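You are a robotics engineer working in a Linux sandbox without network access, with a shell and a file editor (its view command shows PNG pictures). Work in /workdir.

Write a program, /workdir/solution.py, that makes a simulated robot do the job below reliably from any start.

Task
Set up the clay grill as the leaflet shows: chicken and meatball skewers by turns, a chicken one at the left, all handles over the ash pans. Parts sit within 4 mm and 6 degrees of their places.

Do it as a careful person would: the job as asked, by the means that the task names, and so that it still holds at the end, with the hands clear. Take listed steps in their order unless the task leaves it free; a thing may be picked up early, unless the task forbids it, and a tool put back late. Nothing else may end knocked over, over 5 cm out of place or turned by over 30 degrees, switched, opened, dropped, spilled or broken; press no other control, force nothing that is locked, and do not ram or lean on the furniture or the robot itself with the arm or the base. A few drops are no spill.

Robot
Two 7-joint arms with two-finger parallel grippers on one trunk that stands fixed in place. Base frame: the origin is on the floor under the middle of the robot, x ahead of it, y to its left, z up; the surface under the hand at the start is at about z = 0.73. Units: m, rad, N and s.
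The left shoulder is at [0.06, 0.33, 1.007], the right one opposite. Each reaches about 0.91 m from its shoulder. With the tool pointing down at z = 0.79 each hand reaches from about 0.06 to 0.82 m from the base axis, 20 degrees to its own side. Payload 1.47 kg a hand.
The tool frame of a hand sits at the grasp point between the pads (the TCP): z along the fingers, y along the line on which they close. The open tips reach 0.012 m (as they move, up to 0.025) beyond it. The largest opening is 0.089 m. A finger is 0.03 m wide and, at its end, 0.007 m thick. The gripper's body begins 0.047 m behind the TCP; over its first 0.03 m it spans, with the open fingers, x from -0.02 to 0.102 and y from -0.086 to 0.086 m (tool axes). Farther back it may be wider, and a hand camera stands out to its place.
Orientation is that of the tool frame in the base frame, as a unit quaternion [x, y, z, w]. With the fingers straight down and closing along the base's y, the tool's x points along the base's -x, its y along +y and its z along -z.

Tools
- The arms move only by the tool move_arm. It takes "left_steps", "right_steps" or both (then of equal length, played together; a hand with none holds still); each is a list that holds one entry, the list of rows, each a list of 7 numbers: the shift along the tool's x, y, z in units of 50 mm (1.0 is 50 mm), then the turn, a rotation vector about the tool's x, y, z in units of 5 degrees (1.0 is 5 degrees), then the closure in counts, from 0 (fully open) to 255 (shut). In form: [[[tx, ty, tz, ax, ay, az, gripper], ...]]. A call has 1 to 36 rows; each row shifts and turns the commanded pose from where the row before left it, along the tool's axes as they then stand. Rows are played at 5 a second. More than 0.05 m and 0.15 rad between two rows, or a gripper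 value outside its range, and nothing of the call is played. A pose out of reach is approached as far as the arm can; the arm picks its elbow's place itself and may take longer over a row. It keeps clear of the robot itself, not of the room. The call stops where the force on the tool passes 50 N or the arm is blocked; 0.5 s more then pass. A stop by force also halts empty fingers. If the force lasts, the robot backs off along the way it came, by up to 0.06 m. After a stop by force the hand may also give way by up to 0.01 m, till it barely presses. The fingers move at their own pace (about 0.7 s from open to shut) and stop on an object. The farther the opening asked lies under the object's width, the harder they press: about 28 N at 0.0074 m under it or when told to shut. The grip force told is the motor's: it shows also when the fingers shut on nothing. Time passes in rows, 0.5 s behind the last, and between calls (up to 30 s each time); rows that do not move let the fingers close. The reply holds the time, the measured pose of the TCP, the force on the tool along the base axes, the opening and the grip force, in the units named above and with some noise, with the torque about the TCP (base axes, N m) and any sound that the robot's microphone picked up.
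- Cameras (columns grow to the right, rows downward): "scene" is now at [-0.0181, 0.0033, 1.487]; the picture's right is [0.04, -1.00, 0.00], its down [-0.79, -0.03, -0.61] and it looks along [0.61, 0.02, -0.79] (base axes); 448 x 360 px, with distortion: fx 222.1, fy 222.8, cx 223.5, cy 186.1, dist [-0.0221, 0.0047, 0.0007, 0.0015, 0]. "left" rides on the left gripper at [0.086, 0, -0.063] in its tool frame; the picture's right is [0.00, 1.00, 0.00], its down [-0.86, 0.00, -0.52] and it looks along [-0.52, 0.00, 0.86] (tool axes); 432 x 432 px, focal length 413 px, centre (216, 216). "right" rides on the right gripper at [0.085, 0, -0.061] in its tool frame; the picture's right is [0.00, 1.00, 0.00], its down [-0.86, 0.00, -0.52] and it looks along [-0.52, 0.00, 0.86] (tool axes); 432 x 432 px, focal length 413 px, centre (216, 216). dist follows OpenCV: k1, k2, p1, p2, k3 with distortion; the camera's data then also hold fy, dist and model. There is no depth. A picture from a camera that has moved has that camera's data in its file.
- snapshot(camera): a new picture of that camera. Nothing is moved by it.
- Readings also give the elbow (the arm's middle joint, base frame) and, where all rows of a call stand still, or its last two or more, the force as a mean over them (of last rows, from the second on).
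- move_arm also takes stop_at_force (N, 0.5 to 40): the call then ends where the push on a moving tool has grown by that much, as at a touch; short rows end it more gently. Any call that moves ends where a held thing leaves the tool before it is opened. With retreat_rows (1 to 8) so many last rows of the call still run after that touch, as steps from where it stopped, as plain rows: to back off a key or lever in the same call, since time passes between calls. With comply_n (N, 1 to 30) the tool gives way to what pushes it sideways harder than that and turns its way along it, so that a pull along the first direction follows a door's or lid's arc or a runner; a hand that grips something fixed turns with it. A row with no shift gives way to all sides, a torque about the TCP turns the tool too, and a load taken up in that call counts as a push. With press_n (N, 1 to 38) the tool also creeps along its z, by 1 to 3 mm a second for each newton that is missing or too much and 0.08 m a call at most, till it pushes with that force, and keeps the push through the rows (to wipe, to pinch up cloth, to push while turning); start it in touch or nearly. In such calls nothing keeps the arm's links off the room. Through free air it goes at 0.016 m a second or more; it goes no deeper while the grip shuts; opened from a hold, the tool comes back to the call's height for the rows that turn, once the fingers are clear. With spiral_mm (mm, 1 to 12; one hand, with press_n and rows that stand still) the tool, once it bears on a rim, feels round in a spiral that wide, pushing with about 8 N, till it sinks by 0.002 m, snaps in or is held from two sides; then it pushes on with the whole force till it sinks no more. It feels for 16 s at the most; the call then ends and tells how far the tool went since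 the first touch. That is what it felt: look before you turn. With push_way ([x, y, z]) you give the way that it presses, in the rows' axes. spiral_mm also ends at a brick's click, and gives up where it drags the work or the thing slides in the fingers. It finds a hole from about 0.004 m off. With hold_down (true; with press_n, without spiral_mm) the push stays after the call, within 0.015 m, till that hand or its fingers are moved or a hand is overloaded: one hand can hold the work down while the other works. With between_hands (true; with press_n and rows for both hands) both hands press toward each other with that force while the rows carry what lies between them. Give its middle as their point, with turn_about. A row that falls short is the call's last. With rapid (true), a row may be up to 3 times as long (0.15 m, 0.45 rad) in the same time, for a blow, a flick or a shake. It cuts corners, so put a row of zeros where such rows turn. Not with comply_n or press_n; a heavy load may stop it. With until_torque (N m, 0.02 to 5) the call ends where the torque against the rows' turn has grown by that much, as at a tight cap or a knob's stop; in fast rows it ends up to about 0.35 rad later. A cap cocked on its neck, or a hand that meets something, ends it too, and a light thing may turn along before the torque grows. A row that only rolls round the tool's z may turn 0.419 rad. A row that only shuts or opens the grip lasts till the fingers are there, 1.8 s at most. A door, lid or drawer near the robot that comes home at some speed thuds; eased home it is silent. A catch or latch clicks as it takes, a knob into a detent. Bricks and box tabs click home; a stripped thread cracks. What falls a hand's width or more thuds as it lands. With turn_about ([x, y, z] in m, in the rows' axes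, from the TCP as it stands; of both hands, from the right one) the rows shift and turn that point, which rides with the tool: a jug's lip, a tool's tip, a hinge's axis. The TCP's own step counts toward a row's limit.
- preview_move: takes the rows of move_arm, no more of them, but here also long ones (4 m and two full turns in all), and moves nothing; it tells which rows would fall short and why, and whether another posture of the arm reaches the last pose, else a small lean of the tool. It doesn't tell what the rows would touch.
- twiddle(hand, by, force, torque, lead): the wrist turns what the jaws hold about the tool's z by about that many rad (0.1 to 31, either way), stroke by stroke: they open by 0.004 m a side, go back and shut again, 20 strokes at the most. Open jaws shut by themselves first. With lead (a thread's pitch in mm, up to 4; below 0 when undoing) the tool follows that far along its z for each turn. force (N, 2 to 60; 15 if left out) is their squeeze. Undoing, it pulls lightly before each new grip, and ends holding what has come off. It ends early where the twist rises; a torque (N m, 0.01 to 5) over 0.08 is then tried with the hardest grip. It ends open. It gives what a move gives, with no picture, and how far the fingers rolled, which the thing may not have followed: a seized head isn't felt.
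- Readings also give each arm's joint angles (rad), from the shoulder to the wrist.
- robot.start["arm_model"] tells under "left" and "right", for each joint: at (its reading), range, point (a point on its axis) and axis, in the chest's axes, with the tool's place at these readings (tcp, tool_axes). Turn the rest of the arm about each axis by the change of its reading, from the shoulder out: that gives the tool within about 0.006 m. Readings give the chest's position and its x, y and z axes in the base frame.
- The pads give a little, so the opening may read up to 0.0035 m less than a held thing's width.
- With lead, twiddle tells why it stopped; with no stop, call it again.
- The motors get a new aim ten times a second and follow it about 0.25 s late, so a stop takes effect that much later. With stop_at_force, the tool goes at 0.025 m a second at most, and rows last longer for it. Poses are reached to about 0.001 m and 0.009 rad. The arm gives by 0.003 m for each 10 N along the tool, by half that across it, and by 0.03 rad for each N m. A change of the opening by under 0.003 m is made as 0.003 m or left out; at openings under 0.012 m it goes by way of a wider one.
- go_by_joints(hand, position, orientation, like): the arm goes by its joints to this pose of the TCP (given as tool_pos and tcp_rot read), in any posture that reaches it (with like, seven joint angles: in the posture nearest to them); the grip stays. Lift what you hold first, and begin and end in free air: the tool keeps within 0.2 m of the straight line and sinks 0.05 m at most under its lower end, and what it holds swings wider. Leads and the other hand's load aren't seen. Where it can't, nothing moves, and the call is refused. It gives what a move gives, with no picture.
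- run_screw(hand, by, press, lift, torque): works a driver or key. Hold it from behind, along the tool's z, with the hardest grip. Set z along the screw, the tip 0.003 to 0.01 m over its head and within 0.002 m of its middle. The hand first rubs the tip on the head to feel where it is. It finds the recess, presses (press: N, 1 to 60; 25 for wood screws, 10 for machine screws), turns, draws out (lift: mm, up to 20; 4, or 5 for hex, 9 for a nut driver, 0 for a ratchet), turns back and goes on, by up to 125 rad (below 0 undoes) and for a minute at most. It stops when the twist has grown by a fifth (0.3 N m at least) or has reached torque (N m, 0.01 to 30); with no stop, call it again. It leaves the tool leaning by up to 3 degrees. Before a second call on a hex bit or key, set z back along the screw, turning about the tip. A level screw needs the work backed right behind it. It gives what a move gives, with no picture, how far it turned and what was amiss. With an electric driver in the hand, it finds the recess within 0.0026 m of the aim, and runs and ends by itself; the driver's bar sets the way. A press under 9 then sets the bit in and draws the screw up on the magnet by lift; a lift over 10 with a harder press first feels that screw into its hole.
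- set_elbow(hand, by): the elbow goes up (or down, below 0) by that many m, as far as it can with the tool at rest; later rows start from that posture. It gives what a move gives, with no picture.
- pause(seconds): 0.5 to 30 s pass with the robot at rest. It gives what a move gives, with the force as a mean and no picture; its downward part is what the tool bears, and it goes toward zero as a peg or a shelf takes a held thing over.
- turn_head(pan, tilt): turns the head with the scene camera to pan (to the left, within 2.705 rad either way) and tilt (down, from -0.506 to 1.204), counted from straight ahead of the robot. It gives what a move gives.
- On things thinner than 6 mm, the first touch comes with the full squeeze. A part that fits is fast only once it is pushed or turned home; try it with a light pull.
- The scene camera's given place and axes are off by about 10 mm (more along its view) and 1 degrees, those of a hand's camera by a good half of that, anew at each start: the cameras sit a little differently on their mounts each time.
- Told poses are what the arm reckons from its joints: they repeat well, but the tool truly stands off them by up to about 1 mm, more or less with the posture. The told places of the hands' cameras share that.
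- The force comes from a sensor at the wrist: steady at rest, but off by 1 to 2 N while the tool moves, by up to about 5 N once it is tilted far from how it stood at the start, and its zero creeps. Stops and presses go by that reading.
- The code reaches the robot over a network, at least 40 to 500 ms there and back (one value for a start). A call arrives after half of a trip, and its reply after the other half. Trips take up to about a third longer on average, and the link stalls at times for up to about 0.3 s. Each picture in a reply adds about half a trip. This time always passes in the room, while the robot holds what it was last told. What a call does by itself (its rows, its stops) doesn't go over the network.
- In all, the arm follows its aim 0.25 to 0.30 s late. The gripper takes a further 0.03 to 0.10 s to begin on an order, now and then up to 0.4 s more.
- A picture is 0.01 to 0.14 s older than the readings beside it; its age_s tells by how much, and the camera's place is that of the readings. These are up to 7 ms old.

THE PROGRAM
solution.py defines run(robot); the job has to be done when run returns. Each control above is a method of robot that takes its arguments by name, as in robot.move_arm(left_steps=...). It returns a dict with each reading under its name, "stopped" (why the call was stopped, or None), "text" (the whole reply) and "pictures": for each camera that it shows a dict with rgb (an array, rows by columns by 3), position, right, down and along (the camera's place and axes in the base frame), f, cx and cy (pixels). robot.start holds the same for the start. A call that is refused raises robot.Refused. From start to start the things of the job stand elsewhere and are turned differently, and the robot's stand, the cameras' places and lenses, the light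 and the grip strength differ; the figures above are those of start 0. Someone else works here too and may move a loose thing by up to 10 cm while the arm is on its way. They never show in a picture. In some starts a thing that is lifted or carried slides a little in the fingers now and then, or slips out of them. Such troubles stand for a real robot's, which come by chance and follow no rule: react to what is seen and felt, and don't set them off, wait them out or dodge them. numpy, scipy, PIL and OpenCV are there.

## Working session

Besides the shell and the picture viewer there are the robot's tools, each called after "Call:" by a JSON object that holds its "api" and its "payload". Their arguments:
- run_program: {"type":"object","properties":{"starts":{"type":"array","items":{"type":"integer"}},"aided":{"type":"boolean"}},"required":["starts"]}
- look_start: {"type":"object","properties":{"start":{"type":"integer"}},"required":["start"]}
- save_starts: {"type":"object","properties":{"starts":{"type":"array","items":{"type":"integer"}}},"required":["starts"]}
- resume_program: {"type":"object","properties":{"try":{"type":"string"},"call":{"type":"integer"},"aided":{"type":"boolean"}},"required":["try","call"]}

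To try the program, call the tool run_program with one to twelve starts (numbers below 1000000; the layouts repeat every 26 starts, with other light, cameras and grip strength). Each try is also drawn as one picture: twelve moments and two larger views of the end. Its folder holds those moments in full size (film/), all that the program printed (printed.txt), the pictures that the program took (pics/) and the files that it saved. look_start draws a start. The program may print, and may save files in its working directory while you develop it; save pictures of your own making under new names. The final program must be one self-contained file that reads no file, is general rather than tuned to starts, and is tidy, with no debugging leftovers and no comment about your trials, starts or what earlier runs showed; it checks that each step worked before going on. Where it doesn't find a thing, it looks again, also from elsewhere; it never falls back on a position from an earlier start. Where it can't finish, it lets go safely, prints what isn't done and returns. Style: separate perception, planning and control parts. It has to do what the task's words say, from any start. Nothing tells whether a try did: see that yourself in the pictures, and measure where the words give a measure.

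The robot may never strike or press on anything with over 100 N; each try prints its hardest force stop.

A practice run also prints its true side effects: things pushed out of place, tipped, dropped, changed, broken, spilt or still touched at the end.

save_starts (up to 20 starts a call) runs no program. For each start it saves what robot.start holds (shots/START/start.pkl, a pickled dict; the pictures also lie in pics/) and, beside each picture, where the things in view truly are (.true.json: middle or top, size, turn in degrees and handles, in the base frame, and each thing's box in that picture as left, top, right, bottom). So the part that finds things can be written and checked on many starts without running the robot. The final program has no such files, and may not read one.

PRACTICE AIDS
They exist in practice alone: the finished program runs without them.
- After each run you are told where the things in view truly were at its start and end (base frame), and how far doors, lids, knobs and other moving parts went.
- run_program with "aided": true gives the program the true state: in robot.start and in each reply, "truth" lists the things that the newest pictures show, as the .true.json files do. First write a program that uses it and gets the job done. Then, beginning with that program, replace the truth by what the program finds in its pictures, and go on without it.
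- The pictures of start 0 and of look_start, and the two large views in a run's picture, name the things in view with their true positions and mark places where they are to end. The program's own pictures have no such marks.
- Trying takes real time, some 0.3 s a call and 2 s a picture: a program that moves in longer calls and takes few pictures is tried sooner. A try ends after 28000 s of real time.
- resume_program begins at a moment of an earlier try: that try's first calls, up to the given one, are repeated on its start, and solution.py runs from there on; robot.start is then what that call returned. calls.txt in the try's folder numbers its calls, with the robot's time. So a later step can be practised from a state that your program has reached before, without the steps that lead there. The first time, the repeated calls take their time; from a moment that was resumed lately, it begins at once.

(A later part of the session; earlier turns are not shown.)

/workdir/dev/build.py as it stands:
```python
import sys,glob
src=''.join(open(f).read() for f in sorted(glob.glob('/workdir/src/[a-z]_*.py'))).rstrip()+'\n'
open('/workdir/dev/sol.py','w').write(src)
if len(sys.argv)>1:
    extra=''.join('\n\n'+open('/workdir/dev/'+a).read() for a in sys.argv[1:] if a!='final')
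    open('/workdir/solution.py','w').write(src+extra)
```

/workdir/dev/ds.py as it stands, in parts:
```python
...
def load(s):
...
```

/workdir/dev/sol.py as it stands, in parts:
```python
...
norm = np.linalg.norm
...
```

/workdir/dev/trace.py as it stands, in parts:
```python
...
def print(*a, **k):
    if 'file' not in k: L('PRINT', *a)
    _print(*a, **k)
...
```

```bash
cd /workdir; cat > dev/ends023.txt <<'E'
13 G .638 .037 -90|P .612 .103 .777 -90|F .638 .104 .8 -90|C .638 .063 .811 90|C .638 .144 .811 90|C .638 .104 .811 90|R .593 .038 .846 -90|P .612 -.03 .777 -90|F .639 -.03 .8 -90|C .638 .009 .811 90|C .638 -.071 .811 -90|C .638 -.031 .811 90|R .684 .037 .846 -90|K .625 .147 .85 -91|M .623 -.073 .85 -90|K .623 .058 .85 -90
14 G .605 .055 -88|P .576 .122 .777 -88|F .603 .122 .8 -87|C .603 .082 .811 -87|C .6 .161 .811 -88|C .602 .122 .811 92|R .559 .054 .846 -87|P .582 -.013 .777 -87|F .609 -.013 .8 -88|C .605 .028 .811 93|C .609 -.053 .811 93|C .608 -.013 .811 93|R .652 .057 .846 -88|K .584 .165 .85 -87|M .594 -.056 .85 -87|K .589 .076 .85 -88
15 G .602 .039 -94|P .581 .107 .777 -94|F .608 .106 .8 -94|C .604 .065 .811 -94|C .61 .146 .811 86|C .607 .106 .811 86|R .555 .042 .846 -94|P .571 -.027 .777 -94|F .598 -.029 .8 -94|C .599 .012 .811 -94|C .595 -.067 .811 -94|C .597 -.028 .811 86|R .648 .036 .846 -94|K .594 .149 .85 -95|M .579 -.07 .85 -94|K .589 .062 .85 -94
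16 G .632 .042 -92|P .609 .111 .777 -92|F .635 .109 .8 -92|C .633 .07 .811 88|C .636 .15 .811 88|C .635 .109 .811 88|R .586 .044 .846 -92|P .603 -.024 .777 -92|F .63 -.024 .8 -92|C .631 .016 .811 88|C .628 -.064 .811 88|C .63 -.024 .811 88|R .678 .041 .846 -92|K .62 .153 .85 -92|M .613 -.067 .85 -92|K .617 .065 .85 -92
17 G .632 .033 -94|P .61 .101 .777 -94|F .636 .1 .8 -94|C .633 .06 .811 86|C .639 .141 .811 86|C .636 .1 .811 87|R .585 .036 .846 -94|P .601 -.031 .777 -94|F .628 -.034 .8 -94|C .631 .007 .811 -94|C .624 -.074 .811 -94|C .627 -.033 .811 86|R .677 .031 .846 -94|K .625 .144 .85 -94|M .609 -.075 .85 -94|K .62 .057 .85 -94
18 G .625 .054 -93|P .603 .123 .777 -93|F .629 .121 .8 -93|C .627 .081 .811 87|C .631 .161 .811 87|C .629 .122 .811 -93|R .672 .053 .846 -93|P .596 -.011 .777 -93|F .623 -.013 .8 -93|C .625 .027 .811 -93|C .62 -.054 .811 86|C .622 -.013 .811 -93|R .579 .057 .846 -93|K .616 .165 .85 -93|M .606 -.055 .85 -93|K .611 .077 .85 -93
19 G .622 .062 -85|P .59 .126 .777 -85|F .616 .128 .8 -85|C .62 .089 .811 -85|C .612 .168 .811 -84|C .615 .128 .811 95|R .576 .059 .846 -85|P .602 -.006 .777 -85|F .629 -.004 .8 -85|C .624 .036 .811 95|C .632 -.045 .811 95|C .628 -.004 .811 95|R .668 .067 .846 -85|K .597 .171 .85 -85|M .617 -.05 .85 -85|K .604 .082 .85 -85
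20 G .647 .049 -93|P .625 .116 .777 -93|F .651 .116 .8 -93|C .649 .075 .811 87|C .652 .155 .811 -93|C .651 .116 .811 -92|R .693 .048 .846 -93|P .619 -.018 .777 -93|F .644 -.018 .8 -93|C .646 .022 .811 87|C .643 -.058 .811 -93|C .645 -.018 .811 88|R .602 .052 .846 -93|K .637 .16 .85 -93|M .628 -.06 .85 -93|K .633 .072 .85 -93
21 G .603 .031 -93|P .581 .1 .777 -93|F .607 .098 .8 -93|C .604 .058 .811 -92|C .608 .138 .811 88|C .606 .098 .811 -93|R .649 .03 .846 -93|P .574 -.035 .777 -93|F .601 -.035 .8 -93|C .602 .004 .811 -92|C .599 -.076 .811 -92|C .6 -.036 .811 87|R .557 .034 .846 -93|K .593 .142 .85 -93|M .582 -.078 .85 -93|K .589 .054 .85 -93
22 G .615 .059 -89|P .587 .125 .777 -89|F .613 .126 .8 -89|C .614 .085 .811 -88|C .613 .165 .811 92|C .613 .127 .811 91|R .569 .059 .846 -89|P .59 -.008 .777 -89|F .618 -.008 .8 -89|C .615 .032 .811 92|C .617 -.048 .811 92|C .616 -.008 .811 91|R .661 .06 .846 -89|K .597 .169 .85 -89|M .602 -.051 .85 -88|K .599 .081 .85 -88
23 G .614 .039 -88|P .587 .106 .777 -88|F .612 .105 .8 -88|C .614 .066 .811 -88|C .612 .146 .811 -89|C .613 .107 .811 -88|R .568 .039 .846 -88|P .59 -.029 .777 -89|F .617 -.027 .8 -89|C .615 .013 .811 -88|C .618 -.068 .811 91|C .617 -.028 .811 -88|R .66 .041 .846 -88|K .596 .149 .85 -89|M .603 -.072 .85 -89|K .599 .061 .85 -88
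24 G .622 .031 -88|P .594 .097 .777 -88|F .62 .098 .8 -88|C .622 .058 .811 91|C .619 .137 .811 -88|C .62 .099 .811 92|R .575 .029 .846 -88|P .599 -.036 .777 -88|F .624 -.036 .8 -88|C .624 .003 .811 -88|C .625 -.076 .811 -88|C .624 -.037 .811 -88|R .669 .032 .846 -88|K .604 .141 .85 -88|M .61 -.08 .85 -88|K .606 .052 .85 -88
E
cat > dev/ends.py <<'E'
import sys,numpy as np
S={'P':[(-24.5,s*67,777) for s in (1,-1)],'F':[(0,s*67,800) for s in (1,-1)],'C':[(0,s*(67+y),811) for s in (1,-1) for y in (0,40.3,-40.3)],
'R':[(s*46,0,846) for s in (1,-1)],'K':[(-15,y,850) for y in (110,22,-66)],'M':[(-15,y,850) for y in (66,-22,-110)]}
for l in open(sys.argv[1]):
    parts=l.strip().split('|'); h=parts[0].split(); gx,gy,gyaw=float(h[2])*1e3,float(h[3])*1e3,float(h[4])
    a=np.radians(gyaw+90); R=np.array([[np.cos(a),np.sin(a)],[-np.sin(a),np.cos(a)]]); w={}; ang=0
    for p in parts[1:]:
        k,x,y,z,t=p.split(); q=np.r_[R@[float(x)*1e3-gx,float(y)*1e3-gy],float(z)*1e3]
        w[k]=max(w.get(k,0),min(np.linalg.norm(q-s) for s in S[k])); m=360 if k in 'PKM' else 180
        ang=max(ang,abs((float(t)-gyaw+m/2)%m-m/2))
    print(h[0],' '.join(f'{k}{v:.1f}' for k,v in w.items()),'turn',ang)
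E
python3 dev/ends.py dev/ends023.txt
python3 - <<'E'
import glob,cv2,numpy as np
ims=[]
for s in range(13,25):
    fs=sorted(glob.glob(f'/workdir/runs/023_start{s}/pics/*.png'),key=lambda f:int(f.split('/')[-1].split('_')[0]))
    im=cv2.imread(fs[-1]); im=im[40:340]; cv2.putText(im,str(s),(5,25),0,0.9,(0,255,255),2); ims.append(im)
cv2.imwrite('/tmp/last023.png',np.vstack([np.hstack(ims[i:i+4]) for i in (0,4,8)]))
E
```

```text
13 P1.8 F1.0 C1.3 R1.4 K2.0 M0.0 turn 1.0
14 P2.4 F2.0 C1.8 R1.1 K2.2 M0.6 turn 1.0
15 P2.1 F1.3 C1.2 R1.1 K1.1 M0.5 turn 1.0
16 P2.2 F1.0 C1.3 R0.6 K1.0 M0.4 turn 0
17 P2.3 F0.7 C1.1 R1.5 K1.7 M0.8 turn 1.0
18 P1.3 F1.5 C1.4 R1.8 K0.4 M1.7 turn 1.0
19 P1.9 F1.4 C1.4 R1.0 K1.3 M1.2 turn 1.0
20 P1.6 F0.5 C1.6 R1.4 K0.9 M1.7 turn 1.0
21 P1.3 F1.8 C1.6 R1.4 K0.9 M0.3 turn 1.0
22 P2.4 F1.8 C1.3 R0.8 K1.1 M0.3 turn 1.0
23 P1.9 F1.2 C1.8 R1.6 K1.0 M0.6 turn 1.0
24 P1.2 F0.3 C1.7 R1.2 K1.0 M1.0 turn 1.0
```

View /tmp/last023.png

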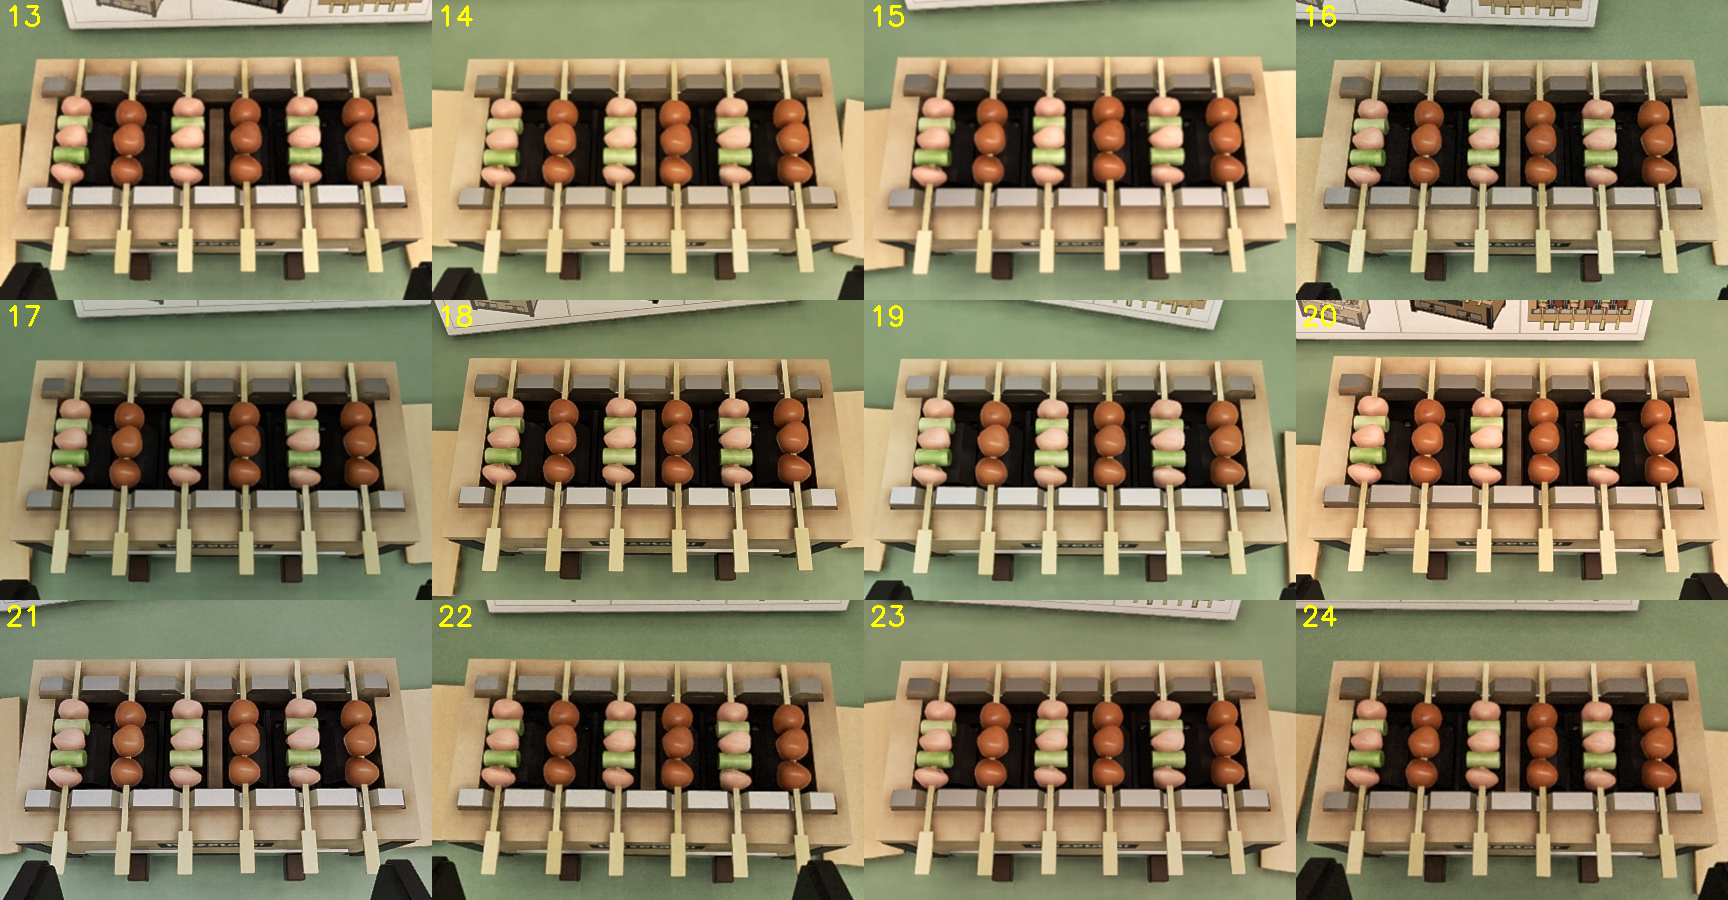

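```bash
cd /workdir; grep -h 'CHECK' runs/022_start*/log.txt | grep -i 'pan' | cut -c1-120 | head -12; grep -h -A14 'INSTALL left ash pan' runs/022_start166/log.txt | cut -c1-170; python3 - <<'E'
import json,glob
f=sorted(glob.glob('/workdir/shots/*/*.true.json')+glob.glob('/workdir/shots/*/pics/*.true.json'))[0]
d=json.load(open(f)); print(f); 
L=d if isinstance(d,list) else list(d.values())[0]
for x in L[:3]: print(x)
E
```

```text
[ 70  142.9]   CHECK left ash pan seen [-0.8 0.2 -0.0 0.0 0.0 -0.1]
[ 89  184.7]   CHECK right ash pan seen [-0.9 0.6 -0.0 0.0 0.0 0.1]
[ 71  128.7]   CHECK left ash pan seen [1.9 -0.7 0.0 0.0 0.0 -0.1]
[ 90  165.0]   CHECK right ash pan seen [-0.7 -0.2 0.0 0.0 0.0 0.0]
[ 70  146.4]   CHECK left ash pan seen [-0.7 -1.1 0.0 0.0 0.0 -0.0]
[101  209.8]   CHECK right ash pan seen [-0.7 0.6 0.0 0.0 0.0 0.0]
[ 70  133.9]   CHECK left ash pan seen [-0.7 -1.2 -0.0 0.0 0.0 -0.0]
[ 88  170.6]   CHECK right ash pan seen [-0.7 0.8 -0.0 0.0 0.0 0.1]
[ 53   88.4] INSTALL left ash pan wall 126
[ 53   88.4]   plan 0.1s [606.6 517.5 730.0 0.0 0.0 6.3] ('left', 'direct', 'cost 0.9 w 16 open 32', array([580.5, 514.7, 760.7, 1.7, -14.9, 6.3]), array([528.3, 117.9, 7
[ 53   88.4]   PICK [580.5 514.7 760.7 1.7 -14.9 6.3]
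[ 54  103.3]     mv l n=16  p=[581.5 514.3 804.7] F=[0.4, 0.1, 0.4] M=[-0.01, 0.07, -0.01] w=31.8/0.0 
[ 56  104.4]   view 17 l [581.4 514.1 804.8 1.5 -15.1 6.1] aimerr [0.1 -0.1 -0.1] J -0.62 0.39 0.26 2.15 -0.07 0.35 -0.21
[ 56  104.4]   fit ash pan v17 match=0.81/0.78/340 step=[-0.3 -0.0 0.0 0.0 0.0 0.1] at=[606.2 517.4 730.0 0.0 0.0 6.4]
[ 57  105.7]     mv l n=1  p=[581.1 514.6 792.2] F=[-0.1, 0.0, 0.1] M=[0.0, -0.01, 0.0] w=31.8/0.1 
[ 58  108.0]     mv l n=8 stop5 p=[580.8 514.2 760.8] F=[0.0, 0.3, 0.2] M=[-0.05, 0.0, -0.02] w=31.8/0.2 
[ 58  108.0]       felt  [0.7 -0.2 0.1] [-0.2 -0.1 0.2] F [0.0 0.3 0.2]
[ 59  109.1]     mv l n=1  p=[580.7 514.1 760.7] F=[0.0, 0.2, 0.2] M=[0.0, -0.03, 0.0] w=16.1/28.2 
[ 60  111.2]     mv l n=6  p=[580.9 514.6 806.0] F=[0.1, 0.2, -0.7] M=[-0.04, 0.11, -0.01] w=16.1/27.8 
[ 60  111.2]   PUT [554.6 117.9 766.3 0.0 0.0 -0.0]
[ 61  117.5]     mv l n=27  p=[381.5 117.1 795.9] F=[0.1, 0.1, -0.9] M=[-0.01, 0.11, 0.0] w=16.1/28.1 
[ 63  118.6]   view 18 l [381.6 117.3 796.0 0.1 -15.0 0.2] aimerr [0.1 -0.0 -0.1] J -0.83 -0.16 1.51 2.73 -0.04 0.22 0.72
[ 63  118.6]   fit ash pan v18 match=0.92/0.85/273 step=[0.8 -0.0 -0.1 0.2 0.3 -0.2] at=[408.0 117.6 765.5 0.2 -0.2 0.4]
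/workdir/shots/0/pics/000_left.true.jsonTraceback (most recent call last):
  File "<stdin>", line 5, in <module>
TypeError: 'float' object is not subscriptable
```

```bash
cd /workdir; ls runs/023_start15/pics/*.png | sed 's/.*\///' | sort -n | tr '\n' ' '; echo; ls runs/023_start18/pics/*.png | sed 's/.*\///' | sort -n | tr '\n' ' '; grep -c . runs/023_start15/calls.txt; cat runs/023_start15/printed.txt
```

```text
000_left.png 000_right.png 000_scene.png 006_left.png 010_left.png 013_left.png 017_left.png 023_right.png 027_right.png 031_right.png 034_right.png 038_right.png 042_right.png 046_right.png 050_right.png 056_left.png 060_left.png 064_left.png 067_left.png 072_left.png 081_left.png 090_left.png 096_right.png 099_right.png 103_right.png 106_right.png 115_right.png 123_right.png 127_right.png 135_right.png 143_right.png 148_left.png 156_left.png 164_left.png 167_left.png 180_left.png 192_left.png 198_left.png 206_left.png 209_left.png 222_left.png 233_left.png 241_left.png 244_left.png 252_left.png 255_left.png 258_left.png 266_left.png 273_left.png 279_right.png 287_right.png 290_right.png 294_right.png 304_right.png 312_right.png 315_right.png 323_right.png 330_right.png 333_right.png 346_right.png 353_right.png 357_right.png 360_right.png 367_right.png 375_right.png 378_right.png 383_right.png 386_right.png 394_right.png 400_right.png 406_right.png 418_right.png 421_right.png 425_left.png 432_left.png 440_left.png 443_left.png 446_left.png 449_left.png 456_left.png 463_left.png 467_left.png 474_left.png 481_left.png 484_left.png 491_left.png 499_left.png 504_left.png 511_left.png 519_left.png 523_right.png 530_right.png 537_right.png 540_right.png 548_right.png 555_right.png 560_right.png 567_right.png 574_right.png 
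000_left.png 000_right.png 000_scene.png 006_left.png 010_left.png 013_left.png 017_left.png 023_right.png 027_right.png 031_right.png 034_right.png 038_right.png 042_right.png 046_right.png 050_right.png 055_left.png 059_left.png 063_left.png 066_left.png 071_left.png 080_left.png 088_left.png 094_right.png 103_right.png 111_right.png 115_right.png 123_right.png 131_right.png 137_left.png 145_left.png 153_left.png 156_left.png 164_left.png 172_left.png 175_left.png 186_left.png 194_left.png 198_left.png 211_left.png 214_left.png 217_left.png 221_left.png 232_left.png 239_left.png 245_right.png 260_right.png 268_right.png 275_right.png 278_right.png 287_right.png 295_right.png 298_right.png 305_right.png 313_right.png 316_right.png 321_left.png 325_left.png 332_left.png 339_left.png 342_left.png 346_left.png 349_left.png 357_left.png 360_left.png 366_right.png 373_right.png 380_right.png 386_left.png 393_left.png 400_left.png 403_left.png 411_left.png 418_left.png 421_left.png 429_left.png 436_left.png 441_right.png 448_right.png 456_right.png 459_right.png 466_right.png 473_right.png 476_right.png 484_right.png 491_right.png 522
right ash pan: it is not where it was
charcoal stick 3: it slipped out of the fingers
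charcoal stick 4: it slipped out of the fingers
charcoal stick 6: it slipped out of the fingers
rear rail: it does not go in
The grill is set up.
```

```bash
cd /workdir; python3 - <<'E'
import glob,cv2,numpy as np
def sheet(run,ids,out):
    ims=[]
    for i in ids:
        f=glob.glob(f'/workdir/runs/{run}/pics/{i:03d}_*.png')[0]
        im=cv2.resize(cv2.imread(f),(400,400)); cv2.putText(im,str(i),(5,25),0,0.9,(0,255,255),2); ims.append(im)
    while len(ims)%4: ims.append(ims[0]*0)
    cv2.imwrite(out,np.vstack([np.hstack(ims[i:i+4]) for i in range(0,len(ims),4)]))
sheet('023_start15',[378,383,386,394,400,406,418,421,425,432,440,443],'/tmp/s15.png')
E
sed -n '335,400p' runs/023_start15/calls.txt | awk '{printf "%s:%s:%s ", $1,$2,$4}'
```

```text
335:615.8:move_arm 336:616.9:pause 337:617.0:snapshot 338:622.4:move_arm 339:623.5:pause 340:623.6:snapshot 341:624.6:move_arm 342:626.9:move_arm 343:627.9:move_arm 344:629.8:move_arm 345:633.8:move_arm 346:634.9:pause 347:635.0:snapshot 348:636.4:move_arm 349:638.7:move_arm 350:640.1:move_arm 351:641.4:move_arm 352:642.5:pause 353:642.6:snapshot 354:644.0:move_arm 355:646.2:move_arm 356:647.7:move_arm 357:649.0:move_arm 358:650.0:pause 359:650.2:snapshot 360:651.5:move_arm 361:653.8:move_arm 362:655.3:move_arm 363:659.5:move_arm 364:660.7:move_arm 365:662.5:move_arm 366:663.6:move_arm 367:665.2:move_arm 368:670.1:move_arm 369:671.2:pause 370:671.3:snapshot 371:673.5:move_arm 372:674.6:pause 373:674.7:snapshot 374:678.6:move_arm 375:682.3:move_arm 376:683.4:pause 377:683.5:snapshot 378:684.5:move_arm 379:686.8:move_arm 380:687.8:move_arm 381:689.7:move_arm 382:693.7:move_arm 383:694.8:pause 384:694.9:snapshot 385:696.3:move_arm 386:699.1:move_arm 387:700.2:move_arm 388:701.6:move_arm 389:705.9:move_arm 390:707.0:pause 391:707.1:snapshot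 392:708.2:move_arm 393:709.3:pause 394:709.4:snapshot 395:711.2:move_arm 396:712.3:pause 397:712.5:snapshot 398:717.3:move_arm 399:718.4:pause 400:718.5:snapshot 
```

View /tmp/s15.png

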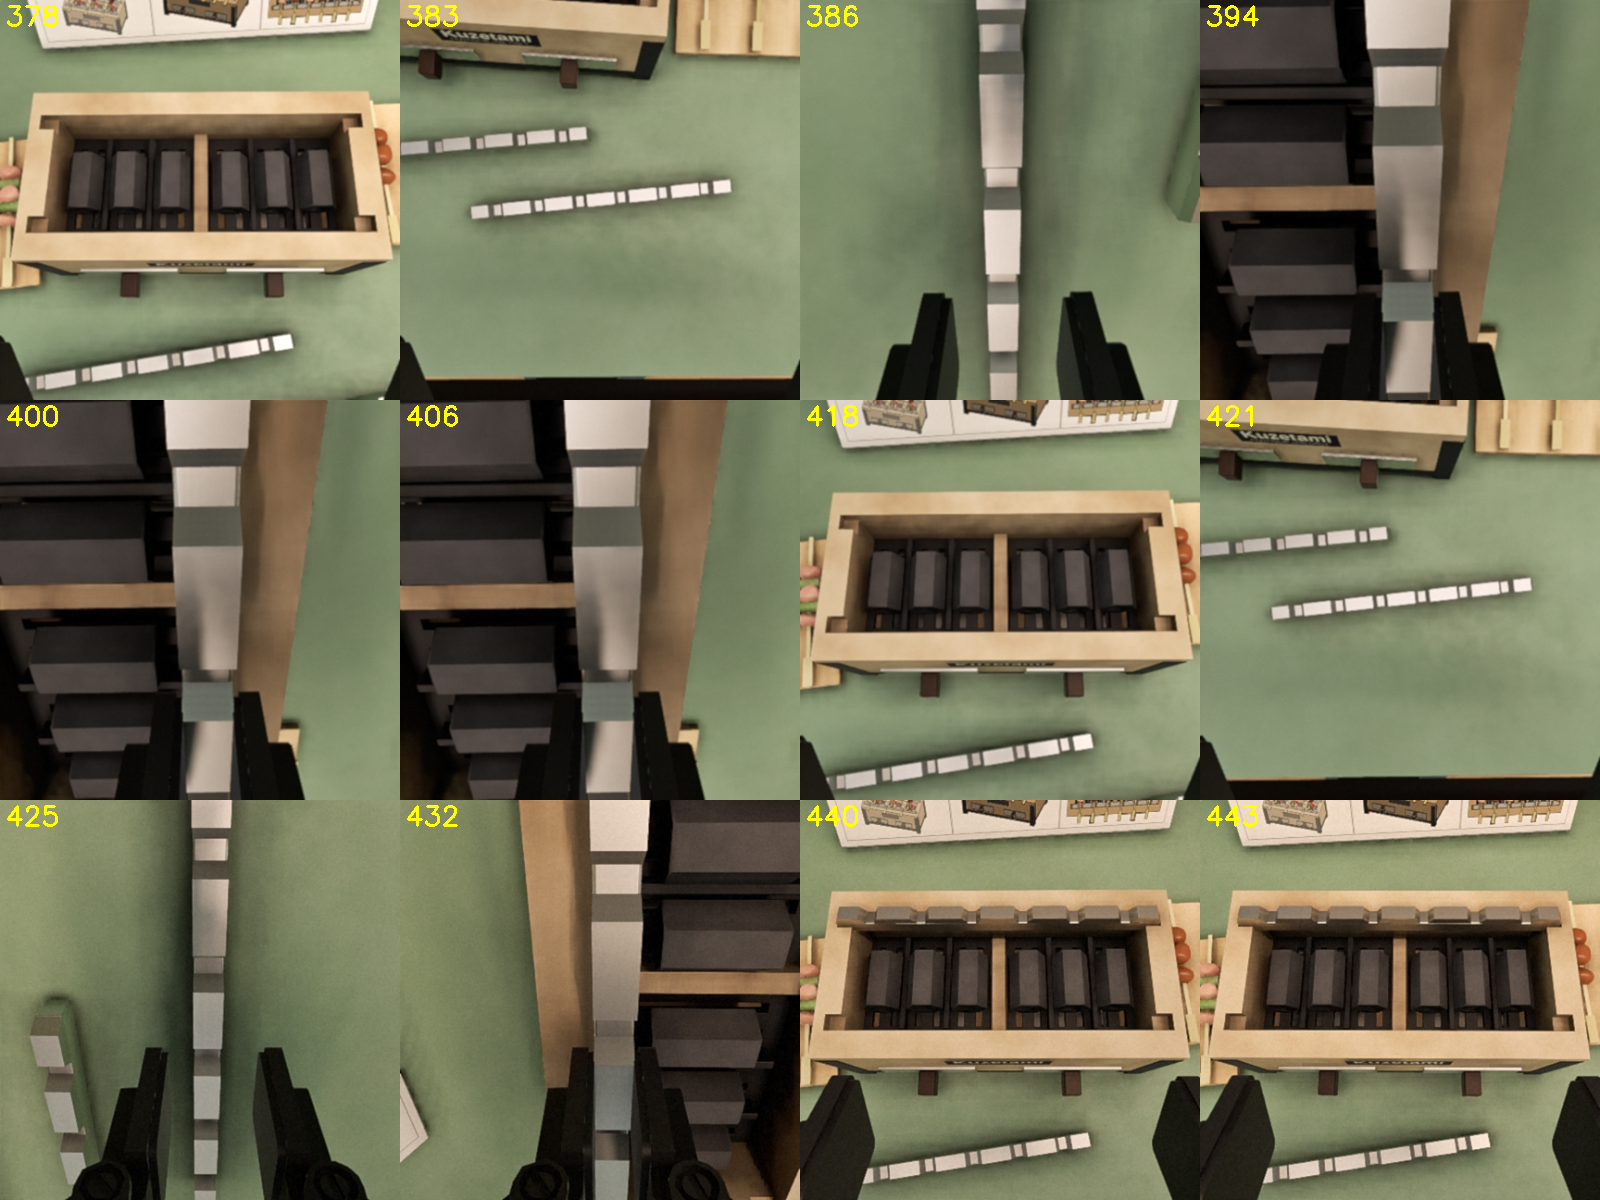

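```bash
cd /workdir/dev; python3 build.py trace.py
```

```text
(no output)
```

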